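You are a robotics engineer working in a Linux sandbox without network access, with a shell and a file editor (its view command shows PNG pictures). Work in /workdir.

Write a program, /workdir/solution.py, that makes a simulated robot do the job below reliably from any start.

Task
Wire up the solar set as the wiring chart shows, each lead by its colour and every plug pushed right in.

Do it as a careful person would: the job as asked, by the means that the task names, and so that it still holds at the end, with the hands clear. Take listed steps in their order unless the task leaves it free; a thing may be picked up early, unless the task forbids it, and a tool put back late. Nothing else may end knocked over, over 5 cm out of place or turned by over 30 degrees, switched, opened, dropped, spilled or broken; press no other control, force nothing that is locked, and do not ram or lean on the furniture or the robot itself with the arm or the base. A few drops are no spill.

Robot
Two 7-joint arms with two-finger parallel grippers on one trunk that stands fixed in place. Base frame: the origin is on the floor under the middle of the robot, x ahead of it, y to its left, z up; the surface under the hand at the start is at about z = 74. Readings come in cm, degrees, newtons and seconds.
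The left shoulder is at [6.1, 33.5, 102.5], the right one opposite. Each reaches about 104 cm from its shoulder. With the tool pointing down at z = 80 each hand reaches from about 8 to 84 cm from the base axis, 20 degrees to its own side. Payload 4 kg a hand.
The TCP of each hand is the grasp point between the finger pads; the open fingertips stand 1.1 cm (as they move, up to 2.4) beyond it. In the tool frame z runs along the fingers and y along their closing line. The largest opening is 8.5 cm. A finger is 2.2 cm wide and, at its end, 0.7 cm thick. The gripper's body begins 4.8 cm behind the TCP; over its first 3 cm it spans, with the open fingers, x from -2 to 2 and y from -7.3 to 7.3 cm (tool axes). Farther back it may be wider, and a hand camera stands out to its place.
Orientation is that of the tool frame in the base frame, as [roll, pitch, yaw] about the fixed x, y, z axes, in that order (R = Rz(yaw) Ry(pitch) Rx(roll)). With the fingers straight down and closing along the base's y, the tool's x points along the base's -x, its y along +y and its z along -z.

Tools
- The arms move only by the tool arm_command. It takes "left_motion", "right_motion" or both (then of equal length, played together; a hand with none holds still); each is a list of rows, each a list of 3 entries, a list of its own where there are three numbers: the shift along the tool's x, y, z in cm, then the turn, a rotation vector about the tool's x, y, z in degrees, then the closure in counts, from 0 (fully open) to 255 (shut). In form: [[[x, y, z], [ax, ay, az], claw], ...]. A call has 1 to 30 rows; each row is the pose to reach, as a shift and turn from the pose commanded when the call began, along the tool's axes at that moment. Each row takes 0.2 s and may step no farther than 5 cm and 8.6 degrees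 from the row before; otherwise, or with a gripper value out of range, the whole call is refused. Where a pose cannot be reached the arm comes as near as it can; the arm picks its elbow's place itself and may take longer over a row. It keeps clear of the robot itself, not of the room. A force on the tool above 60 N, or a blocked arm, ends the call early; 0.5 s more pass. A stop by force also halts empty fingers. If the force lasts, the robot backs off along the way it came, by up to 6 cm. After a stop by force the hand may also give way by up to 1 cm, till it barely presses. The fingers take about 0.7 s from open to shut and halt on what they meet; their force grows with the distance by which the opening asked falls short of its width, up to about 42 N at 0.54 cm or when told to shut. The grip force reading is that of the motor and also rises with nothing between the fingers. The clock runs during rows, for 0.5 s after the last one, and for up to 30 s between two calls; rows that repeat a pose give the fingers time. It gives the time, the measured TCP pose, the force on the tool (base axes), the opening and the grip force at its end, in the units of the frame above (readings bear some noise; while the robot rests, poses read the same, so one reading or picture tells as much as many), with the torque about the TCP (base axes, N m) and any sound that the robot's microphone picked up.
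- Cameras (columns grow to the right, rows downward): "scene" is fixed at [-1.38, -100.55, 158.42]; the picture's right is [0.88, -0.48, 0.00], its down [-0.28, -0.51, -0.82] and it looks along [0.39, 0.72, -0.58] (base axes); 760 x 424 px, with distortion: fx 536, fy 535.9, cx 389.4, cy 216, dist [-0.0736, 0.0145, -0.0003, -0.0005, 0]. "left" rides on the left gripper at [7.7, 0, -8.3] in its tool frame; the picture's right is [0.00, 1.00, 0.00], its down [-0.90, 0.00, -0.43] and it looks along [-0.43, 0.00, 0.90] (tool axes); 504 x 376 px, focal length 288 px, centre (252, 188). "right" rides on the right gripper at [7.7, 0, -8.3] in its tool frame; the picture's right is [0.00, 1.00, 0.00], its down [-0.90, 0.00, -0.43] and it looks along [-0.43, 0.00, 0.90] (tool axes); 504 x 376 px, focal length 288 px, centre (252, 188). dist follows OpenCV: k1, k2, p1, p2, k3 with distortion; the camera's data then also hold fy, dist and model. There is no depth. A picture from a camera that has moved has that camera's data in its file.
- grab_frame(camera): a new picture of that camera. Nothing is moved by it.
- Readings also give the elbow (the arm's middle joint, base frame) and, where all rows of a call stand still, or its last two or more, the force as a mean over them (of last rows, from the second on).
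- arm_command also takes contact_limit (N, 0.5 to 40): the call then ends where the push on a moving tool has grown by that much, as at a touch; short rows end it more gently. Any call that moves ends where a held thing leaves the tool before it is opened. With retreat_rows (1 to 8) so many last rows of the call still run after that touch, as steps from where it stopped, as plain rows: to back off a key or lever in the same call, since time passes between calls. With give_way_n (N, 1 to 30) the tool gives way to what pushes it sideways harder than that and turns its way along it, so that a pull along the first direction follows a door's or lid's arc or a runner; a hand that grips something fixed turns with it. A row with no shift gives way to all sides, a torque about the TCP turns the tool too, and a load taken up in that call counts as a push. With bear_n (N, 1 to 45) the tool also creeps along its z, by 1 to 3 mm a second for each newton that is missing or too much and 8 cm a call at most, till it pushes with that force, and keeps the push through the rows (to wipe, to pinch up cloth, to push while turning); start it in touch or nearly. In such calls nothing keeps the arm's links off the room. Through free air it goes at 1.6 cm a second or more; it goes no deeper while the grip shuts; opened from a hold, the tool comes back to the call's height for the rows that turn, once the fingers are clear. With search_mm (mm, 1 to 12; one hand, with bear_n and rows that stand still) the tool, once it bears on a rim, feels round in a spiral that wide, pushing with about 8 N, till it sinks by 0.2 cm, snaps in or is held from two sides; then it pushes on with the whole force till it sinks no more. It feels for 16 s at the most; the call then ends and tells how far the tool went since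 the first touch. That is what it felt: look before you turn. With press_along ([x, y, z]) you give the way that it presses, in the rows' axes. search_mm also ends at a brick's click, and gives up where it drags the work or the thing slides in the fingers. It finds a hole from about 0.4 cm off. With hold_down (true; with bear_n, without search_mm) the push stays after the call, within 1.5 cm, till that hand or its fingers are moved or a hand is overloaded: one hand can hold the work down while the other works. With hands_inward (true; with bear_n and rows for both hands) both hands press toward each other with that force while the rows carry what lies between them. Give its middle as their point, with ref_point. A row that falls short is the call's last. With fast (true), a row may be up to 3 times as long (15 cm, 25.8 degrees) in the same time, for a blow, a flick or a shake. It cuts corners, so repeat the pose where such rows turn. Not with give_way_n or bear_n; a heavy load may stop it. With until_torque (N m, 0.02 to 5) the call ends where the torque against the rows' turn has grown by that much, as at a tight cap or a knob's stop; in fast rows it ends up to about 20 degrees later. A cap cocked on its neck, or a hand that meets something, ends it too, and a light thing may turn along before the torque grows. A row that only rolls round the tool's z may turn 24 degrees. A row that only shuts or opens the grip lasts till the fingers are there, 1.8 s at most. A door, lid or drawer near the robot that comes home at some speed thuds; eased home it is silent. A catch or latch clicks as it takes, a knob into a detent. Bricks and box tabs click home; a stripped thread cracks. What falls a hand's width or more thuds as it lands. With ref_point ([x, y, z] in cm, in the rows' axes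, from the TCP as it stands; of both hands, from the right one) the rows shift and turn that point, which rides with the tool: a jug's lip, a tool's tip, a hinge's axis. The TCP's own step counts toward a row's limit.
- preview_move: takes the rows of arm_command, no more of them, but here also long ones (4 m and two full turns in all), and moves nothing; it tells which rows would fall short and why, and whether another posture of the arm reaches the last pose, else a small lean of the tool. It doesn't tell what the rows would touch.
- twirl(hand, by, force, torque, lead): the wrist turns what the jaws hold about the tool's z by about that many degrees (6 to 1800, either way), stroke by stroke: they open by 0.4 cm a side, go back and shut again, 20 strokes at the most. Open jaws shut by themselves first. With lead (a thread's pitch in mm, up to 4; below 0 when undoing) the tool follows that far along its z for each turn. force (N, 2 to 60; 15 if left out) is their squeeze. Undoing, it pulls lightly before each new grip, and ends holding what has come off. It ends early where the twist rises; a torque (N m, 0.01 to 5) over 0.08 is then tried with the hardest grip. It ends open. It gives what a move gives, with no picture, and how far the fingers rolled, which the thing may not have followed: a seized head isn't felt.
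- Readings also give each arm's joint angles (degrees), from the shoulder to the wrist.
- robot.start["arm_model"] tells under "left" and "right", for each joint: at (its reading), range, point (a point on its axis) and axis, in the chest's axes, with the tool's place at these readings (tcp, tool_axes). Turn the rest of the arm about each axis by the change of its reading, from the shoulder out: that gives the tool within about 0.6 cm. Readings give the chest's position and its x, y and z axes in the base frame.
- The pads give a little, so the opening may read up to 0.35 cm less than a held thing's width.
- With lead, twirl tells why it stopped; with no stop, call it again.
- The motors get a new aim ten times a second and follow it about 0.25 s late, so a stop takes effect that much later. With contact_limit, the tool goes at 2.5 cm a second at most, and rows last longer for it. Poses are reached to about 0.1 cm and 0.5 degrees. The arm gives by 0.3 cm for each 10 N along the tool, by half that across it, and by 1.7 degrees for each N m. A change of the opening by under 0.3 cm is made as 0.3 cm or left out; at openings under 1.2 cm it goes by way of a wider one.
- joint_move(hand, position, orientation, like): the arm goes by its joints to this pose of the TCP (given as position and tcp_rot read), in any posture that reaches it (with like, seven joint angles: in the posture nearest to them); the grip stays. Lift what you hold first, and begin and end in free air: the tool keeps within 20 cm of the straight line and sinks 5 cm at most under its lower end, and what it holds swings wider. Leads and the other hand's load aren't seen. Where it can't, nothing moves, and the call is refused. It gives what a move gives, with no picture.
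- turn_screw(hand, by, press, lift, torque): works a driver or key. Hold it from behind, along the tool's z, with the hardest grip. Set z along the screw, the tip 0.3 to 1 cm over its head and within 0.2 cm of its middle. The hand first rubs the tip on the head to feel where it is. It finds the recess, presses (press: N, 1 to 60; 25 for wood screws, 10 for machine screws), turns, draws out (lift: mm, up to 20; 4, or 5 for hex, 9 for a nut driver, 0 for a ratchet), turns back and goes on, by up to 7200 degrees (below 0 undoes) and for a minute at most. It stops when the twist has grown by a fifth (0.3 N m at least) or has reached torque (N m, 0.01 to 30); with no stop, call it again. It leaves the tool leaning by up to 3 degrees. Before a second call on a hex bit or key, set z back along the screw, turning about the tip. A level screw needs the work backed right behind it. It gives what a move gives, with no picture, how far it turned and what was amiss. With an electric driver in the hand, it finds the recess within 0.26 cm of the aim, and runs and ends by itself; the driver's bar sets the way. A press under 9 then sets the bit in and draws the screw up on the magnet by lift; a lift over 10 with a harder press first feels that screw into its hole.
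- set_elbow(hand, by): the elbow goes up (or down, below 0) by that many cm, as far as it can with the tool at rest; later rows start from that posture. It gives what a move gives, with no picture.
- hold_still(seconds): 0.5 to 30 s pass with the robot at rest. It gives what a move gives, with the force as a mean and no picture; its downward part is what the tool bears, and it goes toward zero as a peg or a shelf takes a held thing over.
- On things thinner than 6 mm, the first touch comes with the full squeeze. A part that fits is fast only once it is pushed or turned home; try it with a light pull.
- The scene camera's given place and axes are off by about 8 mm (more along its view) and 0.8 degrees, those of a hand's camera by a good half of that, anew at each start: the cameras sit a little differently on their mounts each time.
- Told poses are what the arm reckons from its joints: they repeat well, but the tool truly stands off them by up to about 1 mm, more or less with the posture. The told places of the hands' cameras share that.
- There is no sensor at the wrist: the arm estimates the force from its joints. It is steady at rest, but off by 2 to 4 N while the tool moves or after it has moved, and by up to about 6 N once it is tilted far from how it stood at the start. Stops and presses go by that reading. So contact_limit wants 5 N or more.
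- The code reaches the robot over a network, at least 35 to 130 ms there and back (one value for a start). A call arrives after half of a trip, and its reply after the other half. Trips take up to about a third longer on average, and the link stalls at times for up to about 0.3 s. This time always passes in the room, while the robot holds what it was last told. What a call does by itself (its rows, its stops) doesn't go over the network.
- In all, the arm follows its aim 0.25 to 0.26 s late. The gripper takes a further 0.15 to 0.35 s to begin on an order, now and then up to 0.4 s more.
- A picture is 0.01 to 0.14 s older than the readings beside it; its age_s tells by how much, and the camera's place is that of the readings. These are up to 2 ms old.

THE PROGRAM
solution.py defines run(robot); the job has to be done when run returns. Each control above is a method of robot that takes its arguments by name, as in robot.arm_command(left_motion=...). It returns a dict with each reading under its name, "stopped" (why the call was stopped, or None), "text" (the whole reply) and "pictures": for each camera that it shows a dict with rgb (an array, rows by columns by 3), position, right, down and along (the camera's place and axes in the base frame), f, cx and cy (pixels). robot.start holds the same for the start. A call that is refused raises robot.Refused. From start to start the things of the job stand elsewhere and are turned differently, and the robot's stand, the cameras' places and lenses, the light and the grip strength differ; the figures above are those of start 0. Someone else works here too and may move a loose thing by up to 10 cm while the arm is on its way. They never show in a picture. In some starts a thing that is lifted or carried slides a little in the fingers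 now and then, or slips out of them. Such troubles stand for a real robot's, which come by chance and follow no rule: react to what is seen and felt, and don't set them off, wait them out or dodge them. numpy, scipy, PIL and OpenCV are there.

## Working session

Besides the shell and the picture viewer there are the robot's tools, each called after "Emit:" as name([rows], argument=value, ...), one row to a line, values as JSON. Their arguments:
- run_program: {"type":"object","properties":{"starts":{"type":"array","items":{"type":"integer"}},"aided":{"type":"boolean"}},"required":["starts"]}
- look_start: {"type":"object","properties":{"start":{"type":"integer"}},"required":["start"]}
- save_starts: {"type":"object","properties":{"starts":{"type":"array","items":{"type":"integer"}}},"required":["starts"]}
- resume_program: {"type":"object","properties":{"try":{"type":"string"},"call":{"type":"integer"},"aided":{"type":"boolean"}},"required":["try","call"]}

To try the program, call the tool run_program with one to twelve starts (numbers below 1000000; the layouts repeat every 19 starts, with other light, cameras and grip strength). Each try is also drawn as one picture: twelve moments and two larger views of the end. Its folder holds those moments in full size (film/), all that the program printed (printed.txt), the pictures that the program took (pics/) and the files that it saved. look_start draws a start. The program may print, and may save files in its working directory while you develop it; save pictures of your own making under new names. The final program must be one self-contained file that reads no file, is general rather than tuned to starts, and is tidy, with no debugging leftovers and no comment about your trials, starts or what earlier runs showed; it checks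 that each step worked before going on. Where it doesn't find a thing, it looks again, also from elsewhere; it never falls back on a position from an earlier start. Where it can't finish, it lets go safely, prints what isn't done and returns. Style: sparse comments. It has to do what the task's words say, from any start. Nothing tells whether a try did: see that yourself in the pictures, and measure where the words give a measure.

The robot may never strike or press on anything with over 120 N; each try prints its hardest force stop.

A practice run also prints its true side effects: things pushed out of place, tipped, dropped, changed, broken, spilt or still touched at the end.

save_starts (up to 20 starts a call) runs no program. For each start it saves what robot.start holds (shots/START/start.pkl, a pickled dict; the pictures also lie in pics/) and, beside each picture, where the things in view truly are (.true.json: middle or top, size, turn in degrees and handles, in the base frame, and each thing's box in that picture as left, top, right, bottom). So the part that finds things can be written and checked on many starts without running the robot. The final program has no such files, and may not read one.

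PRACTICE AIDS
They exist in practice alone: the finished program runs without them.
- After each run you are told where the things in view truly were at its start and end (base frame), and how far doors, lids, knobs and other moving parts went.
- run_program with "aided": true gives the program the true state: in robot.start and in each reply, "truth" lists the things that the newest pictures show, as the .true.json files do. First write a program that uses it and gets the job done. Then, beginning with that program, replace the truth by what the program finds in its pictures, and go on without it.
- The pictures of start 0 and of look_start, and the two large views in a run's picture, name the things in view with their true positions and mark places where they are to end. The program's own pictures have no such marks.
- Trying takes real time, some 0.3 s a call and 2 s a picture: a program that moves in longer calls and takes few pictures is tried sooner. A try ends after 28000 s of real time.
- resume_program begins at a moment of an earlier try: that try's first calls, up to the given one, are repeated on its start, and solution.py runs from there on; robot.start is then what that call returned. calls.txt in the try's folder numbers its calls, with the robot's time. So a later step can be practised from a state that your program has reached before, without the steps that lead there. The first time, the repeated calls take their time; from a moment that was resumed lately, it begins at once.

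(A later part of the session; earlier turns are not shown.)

```bash
cd /workdir && wc -l src/*.py && cat src/a_head.py && cat src/b_vision.py
```

```text
   93 src/a_head.py
  270 src/b_vision.py
  233 src/c_arm.py
  271 src/d_job.py
  867 total
"""Wires up the solar set as its chart shows.

Lengths are in cm, angles in degrees. The work is planned in the board's frame: its origin is on
the table under the leftmost socket, x points into the boxes, y to the left and z up.
A place is (x, y, z, yaw, pitch, roll); the hand's place is that of its shut fingertips, with x
pointing away from its camera and z up the fingers.
"""
import itertools

import cv2
import numpy as np
from scipy import ndimage, optimize, spatial
from scipy.spatial.transform import Rotation

CHART = {
    'yellow': ('solar panel out', 'controller solar'),
    'red': ('battery out', 'controller batt'),
    'black': ('controller load', 'fuse hub in'),
    'white': ('fuse hub 2', 'bed lamp in'),
    'blue': ('fuse hub 4', 'fan in'),
    'orange': ('fuse hub 1', 'door lamp in'),
    'green': ('fuse hub 3', 'tap pump in'),
}
SOCKETS = {name: np.array([0.0, -along, 5.0]) for name, along in {
    'solar panel out': 0.0, 'battery out': 11.5, 'controller solar': 20.2, 'controller batt': 24.0,
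    'controller load': 27.8, 'bed lamp in': 35.0, 'fuse hub in': 41.8, 'fuse hub 1': 45.3,
    'fuse hub 2': 48.8, 'fuse hub 3': 52.3, 'fuse hub 4': 55.8, 'fan in': 62.5,
    'door lamp in': 70.5, 'tap pump in': 78.5}.items()}
ROW = np.array(list(SOCKETS.values()))
TABLE_HEIGHT = 74.0
TABLE = (-29.5, -1.0, -100.0, 26.0)     # its free part: x from, x to, y from, y to

# The parts of a plug, as (x, radius) at both ends, from the middle of its body.
BODY = ((-1.3, 0.6), (1.3, 0.6))
TAIL = ((-2.35, 0.28), (-1.3, 0.4))
PIN = ((1.3, 0.28), (2.25, 0.28))

# Chroma (red less green, blue less green) of the leads, in units of the table's own colour.
CHROMA = {'yellow': (-0.34, -0.8), 'red': (0.7, 0.22), 'blue': (-0.55, 1.3), 'orange': (0.33, -0.42),
          'green': (-0.66, -0.16), 'white': (-0.32, 0.57)}

TCP = np.array([[-1, 0, 0, 0], [0, 1, 0, 0], [0, 0, -1, 2.38], [0, 0, 0, 1]])
STIFFNESS = np.array([1100, 1100, 1100, 1100, 275, 275, 275])      # of the joints, in N m per radian
GAP, SHUT = 2.2, 0.0
HANGING = 42.0


class Trouble(Exception):
    pass


def frame(place):
    x, y, z, yaw, pitch, roll = np.r_[place, np.zeros(6 - len(place))]
    pose = np.eye(4)
    pose[:3, :3] = Rotation.from_euler('ZXY', [yaw, roll, -pitch], degrees=True).as_matrix()
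    pose[:3, 3] = x, y, z
    return pose


def place_of(pose, near_yaw=0.0):
    yaw, roll, dip = Rotation.from_matrix(pose[:3, :3]).as_euler('ZXY', degrees=True)
    return np.r_[pose[:3, 3], near_yaw + wrap(yaw - near_yaw), -dip, roll]


def first(option):
    return option[0]


def wrap(angle):
    return (angle + 180) % 360 - 180


def apply(pose, points):
    return np.asarray(points, float) @ pose[:3, :3].T + pose[:3, 3]


def shifted(place, x=0.0, y=0.0, z=0.0, yaw=0.0):
    return np.asarray(place, float) + [x, y, z, yaw, 0, 0]


def heading(yaw):
    return np.array([np.cos(np.radians(yaw)), np.sin(np.radians(yaw))])


def ramp(value, zero, one):
    return np.clip((value - zero) / (one - zero), 0, 1)


def on_table(points, margin=0.0):
    x, y = points[..., 0], points[..., 1]
    return (x > TABLE[0] + margin) & (x < TABLE[1]) & (y > TABLE[2] + margin) & (y < TABLE[3] - margin)


# ---------------------------------------------------------------- pictures

class View:
    """A picture from a hand's camera; its arm knows where the camera truly sits."""

    def __init__(self, arm, picture):
        self.arm, self.rgb, self.told_f = arm, picture['rgb'], picture['f']
        self.centre = np.array([picture['cx'], picture['cy']]) - 0.5
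        self.told = np.eye(4)
        axes = np.array([picture['right'], picture['down'], picture['along']]).T
        self.told[:3, :3] = Rotation.from_matrix(axes).as_matrix()
        self.told[:3, 3] = picture['position']
        self.opening = arm.opening
        self.painted = None
        self.update()

    def update(self):
        to_board = np.linalg.inv(self.arm.board)
        self.pose = to_board @ self.told @ frame(self.arm.camera_error[:6])
        self.inverse = np.linalg.inv(self.pose)
        self.hand = to_board @ self.told @ np.linalg.inv(self.arm.mount)
        self.f = self.told_f * (1 + self.arm.camera_error[6] / 100)

    def project(self, points):
        q = apply(self.inverse, points)
        return q[..., :2] / np.maximum(q[..., 2:], 0.5) * self.f + self.centre

    def on_level(self, pixels, z):
        rays = np.insert((pixels - self.centre) / self.f, 2, 1, axis=-1) @ self.pose[:3, :3].T
        return self.pose[:3, 3] + rays * (z - self.pose[2, 3]) / np.minimum(rays[..., 2:], -1e-3)

    def sample(self, image, points):
        uv = self.project(points).astype(np.float32)
        return cv2.remap(image, uv[..., 0], uv[..., 1], cv2.INTER_LINEAR)

    def scale(self, point):
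        return self.f / apply(self.inverse, point)[2]

    def unhidden(self):
        """1 where the fingers don't hide the picture."""
        mask = np.ones(self.rgb.shape[:2], np.uint8)
        w = self.opening / 2
        pad = [(1.2, w - 0.03, -0.1), (1.2, w + 0.8, -0.1), (1.2, w + 1.4, 0.5),
               (1.3, w + 1.7, 3.9), (1.2, w - 0.03, 3.9)]
        link = [(1.6, w - 0.03, 3.4), (1.6, w + 3.7, 3.8), (2.1, 7.3, 9.0), (2.1, 0.4, 9.0)]
        for part, side in itertools.product((pad, link), (1, -1)):
            corners = [(x * face, y * side, z) for x, y, z in part for face in (1, -1)]
            outline = cv2.convexHull((self.project(apply(self.hand, corners)) * 8).astype(np.int32))
            cv2.fillConvexPoly(mask, outline, 0, shift=3)
        return mask.astype(np.float32)

    def paint(self):
        """How much of each pixel each lead covers, from 0 to about 1."""
        if self.painted is None:
            self.free = self.unhidden()
            pixels = np.stack(np.mgrid[:self.rgb.shape[0], :self.rgb.shape[1]][::-1], axis=-1)
            self.table = on_table(self.on_level(pixels, 0.3)) & (self.free > 0)
            rgb = cv2.GaussianBlur(self.rgb, (0, 0), 0.6)
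            if self.table.sum() > 15000:
                self.arm.wood = np.median(rgb[self.table], axis=0)
            ratio = (rgb + 10.0) / (self.arm.wood + 10.0)
            light = np.where(self.table, np.minimum(ratio.mean(axis=2), 2.5), 1)
            light = cv2.medianBlur((100 * light).astype(np.uint8), min(int(4.5 * self.f / self.pose[2, 3]), 120) | 1)
            red, green, blue = np.moveaxis(ratio, -1, 0) / np.maximum(light / 100, 0.5)
            paint = {}
            for colour, (a, b) in CHROMA.items():
                amount = ((red - green) * a + (blue - green) * b) / (a * a + b * b)
                aside = np.abs((red - green) * b - (blue - green) * a) / (a * a + b * b)
                paint[colour] = np.maximum(amount, 0) * ramp(aside / np.maximum(amount, 0.3), 0.75, 0.4)
            paint['blue'] *= ramp(blue / red, 1.2, 1.6) * ramp(red, 1.2, 0.95)
            paint['white'] = np.minimum(paint['white'], (red - 0.7) / 0.55) * ramp(blue / red, 2.6, 2.1)
            paint['white'] *= ramp(red, 0.85, 1.1)
            paint['green'] *= ramp(red, 1.25, 1.05)
            gloss = {'orange': ramp(red, 1.1, 1.65) * ramp(red - np.maximum(green, blue), 0, 0.12) * ramp(green, 0.95, 1.1),
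                     'yellow': ramp(red, 1.1, 1.6) * ramp(green - np.maximum(red, blue), 0, 0.15)}
            for colour in gloss:
                paint[colour] = np.maximum(paint[colour] * ramp(red, 0.7, 1.1), gloss[colour])
            coloured = ndimage.maximum_filter(np.max([paint[c] for c in ('blue', 'green', 'red')], axis=0), 7)
            paint['black'] = ramp(1.5 * blue - 2.5 * red, -0.7, -0.2) * ramp(red, 0.85, 0.65) * ramp(coloured, 0.45, 0.3)
            self.painted = {colour: (np.clip(amount, 0, 1.5) * self.free).astype(np.float32)
                            for colour, amount in paint.items()}
        return self.painted

    def others(self, colour):
        paint = self.paint()
        strongest = np.max([paint[c] for c in CHART if c != colour], axis=0)
        return ((strongest > 0.5) & (strongest > paint[colour])).astype(np.float32)


# ---------------------------------------------------------------- the board

def dark_spots(view):
    """Places at the sockets' height where a dark spot has a light ring round it."""
    grey = cv2.GaussianBlur(view.rgb.min(axis=2).astype(np.float32), (0, 0), 0.7)
    v, u = np.nonzero((grey == ndimage.minimum_filter(grey, 3))
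                      & (ndimage.maximum_filter(grey, 9) > grey + 30))
    points = view.on_level(np.c_[u, v], ROW[0, 2])
    depth = apply(view.inverse, points)[:, 2]
    radii = np.linspace(0.2, 0.65, 6)[:, None, None] * view.f / depth
    angles = np.radians(np.arange(0, 360, 30))[:, None]
    ring = ndimage.map_coordinates(grey, [v + radii * np.sin(angles), u + radii * np.cos(angles)], order=1)
    rise = ring.max(axis=0) - grey[v, u]
    return points[(depth < 75) & (rise.min(axis=0) > np.maximum(22, 0.4 * rise.max(axis=0))), :2]


def match_row(spots):
    """Where the row of sockets fits the spots best, and about how many of them agree."""
    best = 0.0, None
    if len(spots):
        tree = spatial.cKDTree(spots)
        for yaw in range(-90, 91):
            row = apply(frame([0, 0, 0, yaw]), ROW)[:, :2]
            origins = (spots[:, None] - row[1::2]).reshape(-1, 2)
            misses = tree.query(origins[:, None] + row, distance_upper_bound=3)[0]
            votes = np.exp(-(misses / 1.2) ** 2).sum(axis=1)
            if votes.max() > best[0]:
                best = votes.max(), np.r_[origins[votes.argmax()], 0, yaw]
    return best


def find_ring(view, socket, reach):
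    """The middle of an empty socket on the boxes' front plane, or None."""
    cell, radius = 0.04, 14
    uv = view.project(socket)
    if (uv < 12).any() or (uv > 2 * view.centre - 12).any() or not 6 < view.scale(socket) < 40:
        return None
    span = np.arange(-round(reach / cell) - radius, round(reach / cell) + radius + 1) * cell
    z, y = np.meshgrid(span, span, indexing='ij')
    patch = view.sample(view.rgb, socket + np.stack([0 * y, y, z], axis=-1)).mean(axis=2, dtype=np.float32)
    r = np.hypot(*np.mgrid[-radius:radius + 1, -radius:radius + 1])
    ring = cv2.GaussianBlur(np.clip(r - 0.3 / cell + 0.5, 0, 1).astype(np.float32), (0, 0), 1.5)
    fit = cv2.matchTemplate(patch, ring, cv2.TM_CCOEFF_NORMED, mask=(r < radius - 0.5).astype(np.float32))
    fit = np.nan_to_num(fit, posinf=0, neginf=0)
    i, j = np.unravel_index(fit.argmax(), fit.shape)
    if fit[i, j] < 0.88 or not 0 < min(i, j) <= max(i, j) < len(fit) - 1:
        return None
    if np.ptp(patch[i:i + 2 * radius + 1, j:j + 2 * radius + 1][r < radius - 2]) < 25:
        return None
    dz, dy = ((a - c) / (2 * (a - 2 * b + c)) for a, b, c in (fit[i - 1:i + 2, j], fit[i, j - 1:j + 2]))
    return socket + [0, span[j + radius] + dy * cell, span[i + radius] + dz * cell]


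def adjust(arm, views, reach):
    """Fits the board's place and the camera's error to the sockets seen; gives the misses in px."""
    seen = []
    for view in views:
        rings = [(socket, find_ring(view, socket, reach)) for socket in ROW]
        rings = np.array([pair for pair in rings if pair[1] is not None])
        if len(rings) >= 2:
            seen.append((view, rings[:, 0], view.project(rings[:, 1])))

    def misses(state):
        arm.board, arm.camera_error = frame(state[:4]), state[4:]
        for view in views:
            view.update()
        return np.concatenate([(view.project(sockets) - pixels).ravel() for view, sockets, pixels in seen]
                              + [state[4:] / [1.5, 1.5, 2.5, 1.5, 1.5, 1.5, 0.6],
                                 [(state[2] - TABLE_HEIGHT) / 0.3]])

    start = np.r_[place_of(arm.board)[:4], arm.camera_error]
    fit = optimize.least_squares(misses, start, loss='cauchy', f_scale=reach)
    return len(seen), np.abs(misses(fit.x)[:-8])


# ---------------------------------------------------------------- plugs

def outline_distance(view, pose, part, pixels):
    """Distance in px of pixels from the outline of a part of a plug, below 0 inside it."""
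    turn = np.radians(np.arange(0, 360, 15))
    rims = [np.c_[np.full(24, x), r * np.cos(turn), r * np.sin(turn)] for x, r in part]
    points = view.project(apply(pose, np.concatenate(rims)))
    axis = points[24:].mean(axis=0) - points[:24].mean(axis=0)
    flanks = np.radians([84, 87, 93, 96, 264, 267, 273, 276])
    angles = np.arctan2(axis[1], axis[0]) + np.r_[turn, flanks]
    normals = np.array([np.cos(angles), np.sin(angles)])
    return (pixels @ normals - (points @ normals).max(axis=0)).max(axis=1)


class Patch:
    """The pixels round a plug in one view, to compare its outline with."""

    def __init__(self, view, colour, pose, margin):
        self.view = view
        scale = view.scale(pose[:3, 3])
        middle, size = view.project(pose[:3, 3]), (3.0 + margin) * scale
        low = np.maximum(middle - size, 0).astype(int)
        high = np.minimum(middle + size, 2 * view.centre).astype(int)
        pixels = np.mgrid[low[0]:max(low[0], high[0]), low[1]:max(low[1], high[1])].reshape(2, -1).T
        body, tail, pin = (outline_distance(view, pose, part, pixels) for part in (BODY, TAIL, PIN))
        cord = outline_distance(view, pose, ((-3.8, 0.9), (-2.75, 0.6)), pixels)
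        at = pixels[:, 1], pixels[:, 0]
        paint = view.paint()[colour][at]
        keep = (np.minimum(body, tail) < margin * scale) & (cord > 0) & (view.free[at] > 0)
        keep &= view.others(colour)[at] == 0
        if colour in ('white', 'black'):
            keep &= (pin > 0.1 * scale) | (body < 0)
        core = keep & (body < -0.15 * scale)
        self.seen = core.sum() / max(1, (body < -0.15 * scale).sum())
        full = np.clip(np.percentile(paint[core], 40), 0.6, 2.0) if core.sum() > 5 else 1.0
        self.pixels, self.paint = pixels[keep].astype(float), np.minimum(paint[keep] / full, 1)

    def drawn(self, pose, grow=0.0):
        distance = np.minimum(*(outline_distance(self.view, pose, part, self.pixels) for part in (BODY, TAIL)))
        return 0.5 - 0.5 * np.tanh((distance - grow) / 1.6)

    def overlap(self, pose):
        drawn = self.drawn(pose)
        return np.minimum(drawn, self.paint).sum() / max(1.0, np.maximum(drawn, self.paint).sum())


def fit_plug(views, colour, pose, sigma, margins=(0.7, 0.35)):
    """Fits a plug's outline to the views. Sigma: how far each of x, y, z, yaw, pitch may differ."""
    sigma = np.array(sigma, float)
    free, change = sigma > 0, np.zeros(5)

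    def moved(values):
        change[free] = values[:free.sum()]
        return pose @ frame(change)

    def misses(values, patches):
        now = moved(values)
        return np.concatenate([p.drawn(now, grow) - p.paint for p, grow in zip(patches, values[free.sum():])]
                              + [values[:free.sum()] / sigma[free], values[free.sum():] / 0.7])

    values = np.zeros(free.sum() + len(views))
    steps = np.r_[np.array([0.1, 0.1, 0.1, 3, 3])[free], np.ones(len(views))]
    for margin in margins:
        patches = [Patch(view, colour, moved(values), margin) for view in views]
        values = optimize.least_squares(lambda v: misses((v - 100) * steps, patches), values / steps + 100,
                                        diff_step=5e-4, max_nfev=15, ftol=1e-3).x
        values = (values - 100) * steps
    return moved(values), min(p.overlap(moved(values)) * (p.seen > 0.3) for p in patches)


CELL = 0.15


def level_grid(z):
    """Points over the table and a little beyond it."""
    return np.moveaxis(np.mgrid[TABLE[0] - 3:2:CELL, TABLE[2]:TABLE[3]:CELL, z:z + 1], 0, -1)[:, :, 0]


def find_plugs(view, colour):
    """The plugs of one colour that lie on the table in this view, best first."""
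    points = level_grid(0.6)
    paint = view.sample(np.minimum(view.paint()[colour], 1), points)
    thick = cv2.GaussianBlur(paint, (0, 0), 0.45 / CELL) - 0.7 * cv2.GaussianBlur(paint, (0, 0), 1.5 / CELL)
    peaks = np.argwhere((thick > 0.3) & (thick == ndimage.maximum_filter(thick, 13)) & on_table(points, 0.5))
    body = np.mgrid[-1.1:1.2:0.22, -0.35:0.4:0.35].reshape(2, -1).T
    flanks = np.array([(x, y) for x in np.arange(-1.2, 2.1, 0.4) for y in (-1.05, 1.05)] + [(2.7, 0), (3.1, 0)] * 3)
    tail = np.array([(x, 0) for x in np.arange(-2.9, -1.5, 0.2)])
    trials = np.array(list(itertools.product(np.arange(-0.9, 1, 0.3), (-0.15, 0, 0.15), range(0, 360, 8))))
    along = heading(trials[:, 2]).T
    across = along @ [[0, 1], [-1, 0]]
    plugs = []
    for peak in sorted(peaks, key=lambda p: -thick[tuple(p)])[:8]:
        def mean_at(shape):
            xy = ((shape[:, :1] + trials[:, 0])[..., None] * along + (shape[:, 1:] + trials[:, 1])[..., None] * across)
            return ndimage.map_coordinates(paint, np.moveaxis(peak + xy / CELL, -1, 0), order=1).mean(axis=0)

        score = mean_at(body) - 1.2 * mean_at(flanks) + 0.4 * mean_at(tail)
        k = score.argmax()
        xy = points[tuple(peak)][:2] + trials[k, 0] * along[k] + trials[k, 1] * across[k]
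        if score[k] > 0.55 and all(np.linalg.norm(xy - p[:2, 3]) > 1.1 for p, _ in plugs):
            pose, overlap = fit_plug([view], colour, frame([*xy, 0.6, trials[k, 2]]), [1, 1, 0, 20, 0], (0.6,))
            if overlap > 0.58 and all(np.linalg.norm(pose[:2, 3] - p[:2, 3]) > 1.1 for p, _ in plugs):
                plugs.append((pose, overlap))
    return sorted(plugs, key=lambda plug: -plug[1])
```

```bash
cd /workdir && cat src/c_arm.py
```

```text
# ---------------------------------------------------------------- the arms

def hull_points():
    """Points on the hand's surface, in its own frame, with the fingers nearly shut."""
    chains = [[(1.1, 1.8, 0), (1.1, 2.3, 0.6), (1.3, 2.5, 3.6), (1.5, 4.5, 4.3), (2, 6.9, 9.3), (2, 6.9, 10)],
              [(2.8, 2.8, 12.5), (2.8, 2.8, 34)], [(3.9, 0, 12.5), (3.9, 0, 34)], [(0, 4.2, 10.5), (0, 4.2, 34)]]
    points = [np.linspace(a, b, 5) * (x, y, 1) for chain in chains for a, b in zip(chain, chain[1:])
              for x in (1, -1) for y in (1, -1)]
    fittings = [(5.4, 1.5, 10.9), (5.4, 1.5, 14.4), (-9.1, 1.5, 10.7), (-10.2, 1.5, 12.9), (-6.6, 1.5, 11.7),
                (-9.2, 4.7, 16.3), (-9.2, 4.7, 19)]
    return np.concatenate(points + [np.array(fittings) * (1, y, 1) for y in (1, -1)])


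HULL = hull_points()


def is_clear(place, seated=(), margin=0.4):
    """Whether the hand keeps off the board, what stands on it and the plugs in the given sockets."""
    x, y, z = apply(frame(place), HULL).T
    x = x + margin
    top = np.select([x > 13, x > 7, x > 2.2, x > 0, x > -0.7], [99, 22, 19.5, 11, 1.1], -9)
    if ((z < top + margin) & (((y < 9.5) & (y > -87)) | (x > 13))).any():
        return False
    return not any(((x > -4.2) & (np.abs(y - SOCKETS[name][1]) < 1.2) & (np.abs(z - 5) < 1.3)).any() for name in seated)


def between(path, step, turn):
    """Places along a path, without its first one, at most a step or a turn apart."""
    places = []
    for a, b in zip(path, path[1:]):
        count = max(np.linalg.norm(b[:3] - a[:3]) / step, np.linalg.norm(b[3:] - a[3:]) / turn, 1)
        places += list(np.linspace(a, b, int(np.ceil(count)) + 1)[1:])
    return places


class Arm:
    """One arm with its camera, and its own reckoning of where the board stands."""

    def __init__(self, cell, side):
        self.cell, self.robot, self.side = cell, cell.robot, side
        self.sign = 1 if side == 'left' else -1
        self.model = self.robot.start['arm_model'][side]
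        self.board = frame([0, 0, TABLE_HEIGHT])
        self.camera_error, self.mount = np.zeros(7), np.eye(4)
        self.calibrated, self.wood = None, None
        self.claw = self.opening
        self.aim = self.measured()
        self.mount = np.linalg.inv(self.measured()) @ View(self, self.robot.start['pictures'][side]).told
        self.yaw = place_of(self.aim)[3]
        self.shoulder = np.array(self.robot.start['chest position']) + self.model['point'][1]

    def reading(self, name):
        return np.array(self.cell.reply[f'{self.side}_{name}'], float)

    @property
    def opening(self):
        return float(self.reading('opening'))

    def measured(self):
        """The hand's pose in the base frame."""
        pose = frame(self.reading('position'))
        pose[:3, :3] = Rotation.from_euler('xyz', self.reading('tcp_rot'), degrees=True).as_matrix()
        return pose @ np.linalg.inv(TCP)

    def in_board(self, pose):
        """The place of a pose in the base frame; its yaw counts the wrist's whole turns."""
        return place_of(np.linalg.inv(self.board) @ pose, self.yaw - place_of(self.board)[3])

    @property
    def place(self):
        return self.in_board(self.aim)

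    @property
    def actual(self):
        return self.in_board(self.measured())

    def force(self):
        return self.board[:3, :3].T @ self.reading('contact_force')

    def rows(self, places):
        start = np.linalg.inv(self.aim @ TCP)
        claw = int(np.clip(round((8.55 - self.claw) * 29.8), 0, 255)) if self.claw else 255
        rows, before = [], np.zeros(3)
        for step in (start @ self.board @ frame(place) @ TCP for place in places):
            turn = Rotation.from_matrix(step[:3, :3]).as_rotvec(degrees=True)
            other_way = turn * (1 - 360 / max(np.linalg.norm(turn), 1e-9))
            before = min(turn, other_way, key=lambda t: np.linalg.norm(t - before))
            rows.append([step[:3, 3].tolist(), before.tolist(), claw])
        return rows

    def send(self, places, **options):
        """One call; False if it was stopped."""
        reply = self.robot.arm_command(**{f'{self.side}_motion': self.rows(places)}, **options)
        self.cell.reply = reply
        self.aim = self.board @ frame(places[-1])
        self.yaw = places[-1][3] + place_of(self.board)[3]
        if reply['stopped']:
            self.resume()
        return not reply['stopped']

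    def resume(self):
        """Takes the measured pose as the one commanded."""
        self.aim = self.measured()
        wrist = float(self.reading('joint angles')[6])
        self.yaw = place_of(self.aim, self.azimuth(self.aim) + self.sign * (180 - wrist))[3]

    def move(self, *path, step=4.0, rest=1):
        """Goes through the places in free air; False if the hand didn't get there."""
        places = between([self.place, *path], step, 8.0)
        before = places[-2] if len(places) > 1 else self.place
        places[-1:] = [before + share * (places[-1] - before) for share in (0.6, 0.9) + (1,) * (1 + rest)]
        for part in np.array_split(np.array(places), -(-len(places) // (30 if abs(path[-1][3] - self.place[3]) < 170 else 21))):
            if not self.send(part):
                return False
        miss = self.actual - self.place
        if np.linalg.norm(miss[:3]) > 0.8 or np.abs(miss[3:]).max() > 3:
            self.resume()
            return False
        return True

    def settle(self, place, step=2.0):
        """Like move, but to within a fraction of a millimetre."""
        arrived = self.move(place, step=step, rest=2)
        miss = self.actual - place
        if arrived and (np.abs(miss[:3]).max() > 0.07 or np.abs(miss[3:]).max() > 0.6):
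            self.resume()
            arrived = self.move(place, rest=1)
        return arrived

    def grip(self, opening):
        self.claw = opening
        self.send([self.place])
        return self.opening

    def look(self):
        return View(self, self.robot.grab_frame(camera=self.side)['pictures'][self.side])

    def wrist(self, pose):
        return apply(pose, [0, 0, 33.3]) - self.shoulder

    def azimuth(self, pose):
        x, y, _ = self.wrist(pose)
        return np.degrees(np.arctan2(y, x))

    def strain(self, place):
        """Roughly how hard a place is on the arm: 0 is easy, inf is out of its reach."""
        pose = self.board @ frame(place)
        stretch = np.linalg.norm(self.wrist(pose))
        twist = abs(self.sign * (place[3] + place_of(self.board)[3] - self.azimuth(pose)) - 180)
        if not 27 < stretch < 72.3 or twist > 175 + min(40, 4 * (73 - stretch)):
            return np.inf
        return max(0, stretch - 68) * 10 + max(0, twist - 170) * 4

    def turns(self, place):
        """The ways in which the wrist can take a place, as (strain, place)."""
        options = [(self.strain(p), p) for p in (shifted(place, yaw=turn) for turn in (-360, 0, 360))]
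        return [option for option in options if option[0] < np.inf]

    def lead(self, place):
        """How far the command must be ahead of a place for each newton of push towards the boxes."""
        pose = np.linalg.inv(self.board) @ frame(self.robot.start['chest position'])
        axes, levers = [], []
        for at, now, point, axis in zip(self.model['at'], self.reading('joint angles'), self.model['point'],
                                        np.array(self.model['axis'])):
            axes.append(pose[:3, :3] @ axis)
            levers.append(np.cross(axes[-1], place[:3] - apply(pose, point)))
            turn = np.eye(4)
            turn[:3, :3] = Rotation.from_rotvec(axis * (now - at), degrees=True).as_matrix()
            turn[:3, 3] = point - apply(turn, point)
            pose = pose @ turn
        bends = np.array(levers)[:, 0] / 100 / STIFFNESS
        x, y, z = np.degrees(bends @ axes)
        return np.r_[bends @ levers, z, -y, x]

    def can_follow(self, path):
        """Whether the arm, from where it stands, keeps to the whole path."""
        places = between([self.place, *path], 30, 40)
        try:
            return 'fall short' not in self.robot.preview_move(**{f'{self.side}_motion': self.rows(places)})['text']
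        except self.robot.Refused:
            return False

    def aimed(self, target, distance, yaw, tilt):
        """The hand's place from which its camera sees a point just under the fingertips."""
        turned = frame([0, 0, 0, yaw, tilt])
        camera = target - apply(turned, distance * np.array([0.235, 0, -0.972]))
        return np.r_[camera - apply(turned, self.mount[:3, 3]), yaw, tilt, 0]

    def route(self, goal, start=None):
        """A path for the empty hand: up, across and down."""
        start = self.place if start is None else start
        near = np.linalg.norm(start[:2] - goal[:2]) < 5 and max(start[0], goal[0]) < -6
        for level in (5 if near else 10, 14, 18, 23, 28):
            over = [np.r_[p[:2], max(p[2], level), p[3:]] for p in (start, goal)]
            if all(is_clear(p, margin=1.5) for p in between(over, 3, 10)):
                break
        return [p for p, end in zip(over, (start, goal)) if p[2] > end[2] + 0.1] + [goal]

    def reach(self, place):
        if np.abs(place - self.place).max() < 0.05:
            return True
        return self.can_follow(self.route(place)) and self.move(*self.route(place), rest=2)

    def go(self, options):
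        """Takes the empty hand to the easiest of the (cost, place) options; whole turns are free."""
        ranked = [(cost + strain + 0.1 * abs(p[3] - self.place[3]), p) for cost, place in options
                  for strain, p in self.turns(place)]
        return any(self.reach(place) for _, place in sorted(ranked, key=first)[:6])

    def park(self):
        return self.go([(0, place_of(np.linalg.inv(self.board) @ frame([30, 42 * self.sign, 108, 45 * self.sign])))])

    def calibrate(self):
        """Looks at the sockets from several sides to learn the camera's error and the board's place."""
        shoulder = apply(np.linalg.inv(self.board), self.shoulder)
        middle = np.clip(shoulder[1] - 12 * self.sign, -58, -20)
        views, wanted = [], 7
        for side, distance, yaw, tilt, roll in ((0, 34, 0, 12, 0), (-14, 26, 0, 35, 0), (-10, 27, -38, 40, 0),
                                                (0, 25, 0, 52, 0), (14, 26, 0, 35, 0), (10, 27, 38, 40, 0),
                                                (-8, 30, 35, 25, 0), (8, 30, -20, 25, 0), (0, 30, 20, 40, 0),
                                                (-20, 30, -20, 40, 0), (20, 30, 20, 40, 0)):
            place = self.aimed(np.array([0, middle + side * self.sign, 5]), distance, yaw * self.sign, tilt)
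            if len(views) < wanted and self.go([(0, place)]):
                views.append(self.look())
        self.calibrated = False
        if len(views) >= 4:
            for reach in (1.3, 0.8, 0.4):
                used, misses = adjust(self, views, reach)
            dbg('calibrated', self.side, len(views), used, len(misses), np.percentile(misses, [50, 85, 100]), place_of(self.board)[:4], self.camera_error)
            self.calibrated = used >= 4 and len(misses) >= 36 and np.percentile(misses, 85) < 1.0
        return self.calibrated
```

```bash
cd /workdir && cat src/d_job.py
```

```text
# ---------------------------------------------------------------- the job

STAND_OFF = -14.0
CARRY_HEIGHT = 7.5


def grasp_of(plug, roll=0.0, near_yaw=0.0):
    """The hand's place to take a plug's body, a little behind its middle, just clear of the table."""
    return place_of(plug @ frame([0, 0, 0, 0, 0, roll]) @ frame([-0.38, 0, 0.025 * abs(roll) - 0.31, 0, 12]), near_yaw)


def clear_grasps(plug):
    """The most upright grasp that keeps off the boxes, if any, in a list."""
    return [grasp for grasp in (grasp_of(plug, roll) for roll in (0, 3, -3, 6, -6, 9, -9)) if is_clear(grasp, margin=0.3)][:1]


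def seat(name, roll=0.0):
    """The pose of a plug that is home in its socket."""
    return frame([*(SOCKETS[name] - [1.35, 0, 0]), 0, 0, roll])


def carry_path(grasp, spot, goal):
    """From a grasp to above the goal. With a spot, the whole lead is lifted and its far end laid there."""
    up, end = (np.r_[p[:2], CARRY_HEIGHT, p[3:]] for p in (grasp, goal))
    out, end = (np.r_[min(p[0], STAND_OFF), p[1:]] for p in (up, end))
    if spot is None:
        return [up, out, end]
    top = np.r_[spot + 6 * heading(goal[3]), HANGING + 2, goal[3], 35, 0]
    run = np.linalg.norm(end[:2] - top[:2])
    return [up, np.r_[out[:2], HANGING - 8, out[3], 25, 0], top, shifted(top, z=-3),
            np.r_[end[:2], max(HANGING - 1 - run, CARRY_HEIGHT), end[3:]], end]


class Cell:
    def __init__(self, robot):
        self.robot, self.reply = robot, robot.start
        self.arms = [Arm(self, side) for side in ('left', 'right')]
        self.active = None
        self.seated = []
        self.grid = level_grid(0.3)
        self.map = {colour: np.zeros(self.grid.shape[:2], np.float32) for colour in CHART}

    def find_board(self):
        views = [View(arm, self.robot.start['pictures'][arm.side]) for arm in self.arms]
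        spots = [dark_spots(view) for view in views]
        votes, place = match_row(np.concatenate(spots))
        for (yaw, tilt), arm in itertools.product(((0, 25), (-40, 25), (40, 25), (0, 45)), self.arms):
            if votes < 7.5 and arm.move(np.r_[arm.place[:2], max(arm.place[2], 32), yaw, tilt, 0], rest=2):
                spots.append(dark_spots(arm.look()))
                votes, place = max((votes, place), match_row(spots[-1]), match_row(np.concatenate(spots[-2:])), key=first)
        dbg('board', votes, place)
        if votes < 5.5:
            raise Trouble('the solar set was not found')
        for view in views:
            view.arm.board = frame(place + [0, 0, TABLE_HEIGHT, 0])
            view.update()
            self.note(view)

    def use(self, arm):
        if arm is not self.active:
            for other in self.arms:
                if other is not arm:
                    other.park()
            self.active = arm
        if not arm.calibrated and not arm.calibrate():
            raise Trouble(f'the {arm.side} camera could not be set right')

    def note(self, view):
        paint = view.paint()
        seen = view.sample(view.table.astype(np.float32), self.grid) > 0.99
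        for colour in CHART:
            self.map[colour][seen] = view.sample(paint[colour], self.grid)[seen]

    def overview(self, y):
        """A picture of the table's whole depth round y."""
        places = [(0.5 * abs(side) + 0.3 * abs(yaw) + tilt, np.r_[np.array([-14, y + side]) - back * heading(yaw), 25, yaw, tilt, 0])
                  for side in (0, -8, 8, -16, 16) for yaw in (0, -30, 30) for tilt, back in ((0, 4), (15, 11))]

        def effort(arm):
            return min((cost + strain for cost, p in places for strain, _ in arm.turns(p)), default=999) + 12 * (arm is not self.active)

        for arm in sorted(self.arms, key=effort):
            self.use(arm)
            if arm.go(places):
                view = arm.look()
                self.note(view)
                return view
        raise Trouble('no arm can look there')

    def find(self, colour):
        """The loose plugs of a lead, looked for where it was last seen and then all over the table."""
        cells = self.grid[self.map[colour] * on_table(self.grid, 2) > 0.5]
        likely = [np.median(cells[:, 1])] if len(cells) > 50 else []
        for y in likely + [-40, -10, -70, 10, -90]:
            plugs = [(pose, overlap) for pose, overlap in find_plugs(self.overview(y), colour)
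                     if not any(pose[0, 3] > -5 and abs(pose[1, 3] - SOCKETS[name][1]) < 3 and name in self.seated
                                for name in CHART[colour])]
            dbg('find', colour, y, *[np.r_[place_of(p)[[0, 1, 3]].round(1), o] for p, o in plugs[:3]])
            if plugs and plugs[0][1] > 0.66:
                return [plug for plug in plugs[:3] if plug[1] > plugs[0][1] - 0.12]
        raise Trouble(f'no loose {colour} plug was seen')

    def read(self, image, points):
        index = (np.asarray(points)[..., :2] - self.grid[0, 0, :2]) / CELL
        return ndimage.map_coordinates(image, np.moveaxis(index.reshape(-1, 2), -1, 0), order=1, mode='nearest')

    def clutter(self, colour):
        return np.max([self.map[c] for c in CHART if c != colour], axis=0) * on_table(self.grid, 1)

    def hindrance(self, colour, plug):
        """How much lies where the fingers would come down, from 0 to 1."""
        points = np.mgrid[-1.7:0.95:0.15, -2:2.05:0.15, 0:1].reshape(3, -1).T
        cover = self.read(self.clutter(colour), apply(plug, points))
        cover = np.maximum(cover, self.read(self.map[colour], apply(plug, points)) * (np.abs(points[:, 1]) > 1.2))
        return min(1.0, 8 * np.mean(cover > 0.5))

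    def socket_options(self, arm, name):
        return [(strain + 1.5 * abs(roll), place) for roll in (0, -12, 12, -24, 24)
                for strain, place in arm.turns(grasp_of(seat(name, roll))) if is_clear(place, set(self.seated) - {name}, 0.2)]

    def plans(self, colour, plugs):
        """Ways to take a plug to a socket, or else to a better place on the table; the easiest first."""
        empty = [name for name in CHART[colour] if name not in self.seated]
        anchor = [SOCKETS[name][:2] for name in CHART[colour] if name in self.seated]
        sockets = {(arm, name): self.socket_options(arm, name) for arm in self.arms for name in empty}
        room = ndimage.distance_transform_edt(self.clutter(colour) < 0.5) * CELL

        def crowding(xy, yaw, wanted):
            return 15 * max(0, wanted - self.read(room, [xy, xy - 1.5 * heading(yaw)]).min())

        def outlook(xy, yaw, names):
            grasp = grasp_of(frame([*xy, 0.6, yaw]))
            return min((strain + cost + 0.1 * abs(place[3] - end[3]) for arm in self.arms for strain, place in arm.turns(grasp)
                        for name in names for cost, end in sockets[arm, name]), default=150)

        def spots(goal, names):
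            foot = np.r_[min(goal[0], STAND_OFF), goal[1]] - 4 * heading(goal[3])
            options = []
            for x, side in itertools.product((-12, -15, -18, -21, -23), (-26, -22, -18, -14, 14, 18, 22, 26)):
                xy = np.array([x, goal[1] + side])
                yaw = np.degrees(np.arctan2(*(xy - foot)[::-1]))
                if on_table(xy, 5):
                    options.append((crowding(xy, yaw, 5) + 0.5 * outlook(xy, yaw, names) + abs(x + 18) + 0.5 * abs(abs(side) - 19), xy))
            return sorted(options, key=first)[:6]

        rests = [(100 + crowding(xy, yaw, 4) + outlook(xy, yaw, empty), grasp_of(frame([*xy, 0.68, yaw])))
                 for xy in np.mgrid[-22:-13:4.0, -84:16:4.0].reshape(2, -1).T for yaw in (-90, 0, 90)
                 if all(np.linalg.norm(xy - end) < 30 for end in anchor)]
        plans = []
        for arm in self.arms:
            goals = [(cost, place, name) for name in empty for cost, place in sorted(sockets[arm, name], key=first)[:4]]
            goals += sorted([(cost + strain, place, None) for cost, rest in rests for strain, place in arm.turns(rest)], key=first)[:3]
            grasps = [(strain + 80 * self.hindrance(colour, plug) + 100 * (plugs[0][1] - overlap) + 2 * abs(grasp[5]), place, plug)
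                      for plug, overlap in plugs for grasp in clear_grasps(plug) for strain, place in arm.turns(grasp)]
            for cost, goal, name in goals if grasps else []:
                for trouble, spot in [(0, None)] if anchor else spots(goal, set(empty) - {name}):
                    for strain, grasp, plug in grasps:
                        path = carry_path(grasp, spot, goal)
                        total = cost + trouble + strain + 0.1 * abs(goal[3] - grasp[3]) + 20 * (arm is not self.active)
                        plans.append((total + max(map(arm.strain, path)), arm, plug, grasp, spot, goal, name))
        return sorted((plan for plan in plans if plan[0] < np.inf), key=first)

    def pick(self, arm, colour, plug, grasp):
        """Takes a plug by its body; gives the hand's pose as seen from the plug."""
        for _ in range(3):
            if not arm.reach(shifted(grasp, z=5)):
                raise Trouble('the hand did not get to the plug')
            view = arm.look()
            near = [(np.linalg.norm(pose[:2, 3] - plug[:2, 3]), pose, overlap) for pose, overlap in find_plugs(view, colour) if overlap > 0.66]
            if not near or min(near, key=first)[0] > 2.5:
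                self.note(view)
                raise Trouble('the plug is not where it was')
            distance, plug, overlap = min(near, key=first)
            if not clear_grasps(plug):
                raise Trouble('the plug lies too near the boxes')
            grasp = place_of(frame(clear_grasps(plug)[0]), grasp[3])
            dbg('hover', place_of(plug), distance, overlap)
            if distance < 1.0 and abs(grasp[3] - arm.place[3]) < 12:
                break
        arm.settle(grasp)
        arm.look()
        opening = arm.grip(SHUT)
        hold = place_of(np.linalg.inv(plug @ frame([0, 0, 0, 0, 0, grasp[5]])) @ frame(arm.actual))
        dbg('gripped', opening, arm.reading('finger_force'), hold, arm.force())
        arm.look()
        if not 1.0 < opening < 1.35:
            self.let_go(arm)
            raise Trouble('the fingers missed the plug')
        return frame(hold * [1, 0, 1, 0, 1, 0])

    def let_go(self, arm):
        arm.move(arm.actual)
        arm.grip(GAP)
        arm.move(shifted(arm.place, x=-1, z=5))

    def push(self, arm, home, forces, depth):
        """Pushes along the socket, ever harder, till the plug snaps in; gives that and the depth reached."""
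        lead = arm.lead(home)
        for force in forces:
            aim = shifted(home, x=depth) + force * lead
            arm.send([(arm.place + aim) / 2, aim, aim])
            miss = arm.actual - home
            dbg('push', force, miss, arm.force(), 'snap' in self.reply['text'], arm.opening)
            if 'snap' in self.reply['text']:
                return True, miss[0]
            if self.reply['stopped'] or miss[0] > 0.5 or (force > 12 and miss[0] < -0.75):
                break
            depth = miss[0] + (0.15 if force < 12 else 0.35)
        return False, miss[0]

    def insert(self, arm, name, hold, goal):
        home = place_of(seat(name, goal[5]) @ hold, goal[3])
        arm.look()
        arm.move(shifted(home, x=-6, z=1), step=3, rest=2)
        arm.look()
        arm.settle(shifted(home, x=-1.7))
        arm.look()
        snapped, depth = self.push(arm, home, (7, 13, 19, 25, 31, 37), -0.6)
        if not snapped and depth < -0.7:
            arm.move(shifted(home, x=-8))
            arm.move(np.r_[STAND_OFF, home[1], 0.4, home[3:5], 0])
            self.let_go(arm)
            raise Trouble('the plug missed its socket')
        self.let_go(arm)
        arm.look()
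        self.seated.append(name)

    def advance(self, colour):
        """Takes one plug of a lead to its socket, or to where it can be taken from next."""
        for cost, arm, plug, grasp, spot, goal, name in self.plans(colour, self.find(colour))[:8]:
            self.use(arm)
            arm.claw = GAP
            if arm.reach(shifted(grasp, z=5)) and arm.can_follow([grasp, *carry_path(grasp, spot, goal), shifted(goal, x=1)]):
                break
            dbg('cannot', arm.side, grasp[[0, 1, 3, 5]].round(), spot, goal[[0, 1, 3, 5]].round(), name, _REC[0].log[-1][2].get('text', '')[17:150])
        else:
            raise Trouble(f'no {colour} plug can be taken')
        dbg('plan', cost, arm.side, grasp[[0, 1, 3, 5]].round(), spot, goal[[0, 1, 3, 5]].round(), name)
        hold = self.pick(arm, colour, plug, grasp)
        path = carry_path(arm.place, spot, goal)
        if spot is not None:
            arm.move(*path[:3], rest=3)
            path = path[3:]
        arm.move(*path, step=3, rest=2)
        dbg('carried', arm.opening, arm.force(), self.reply['t'])
        if name:
            self.insert(arm, name, hold, goal)
        else:
            arm.settle(goal)
            self.let_go(arm)

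    def wire(self):
        self.find_board()
        for colour in ORDER:
            for _ in range(4):
                if set(CHART[colour]) <= set(self.seated):
                    break
                try:
                    self.advance(colour)
                except Trouble as trouble:
                    dbg('TROUBLE', trouble)


ORDER = ['yellow', 'orange', 'black', 'red', 'green', 'white', 'blue']


def run(robot):
    cell = Cell(robot)
    cell.wire()
    for arm in cell.arms:
        arm.park()
```

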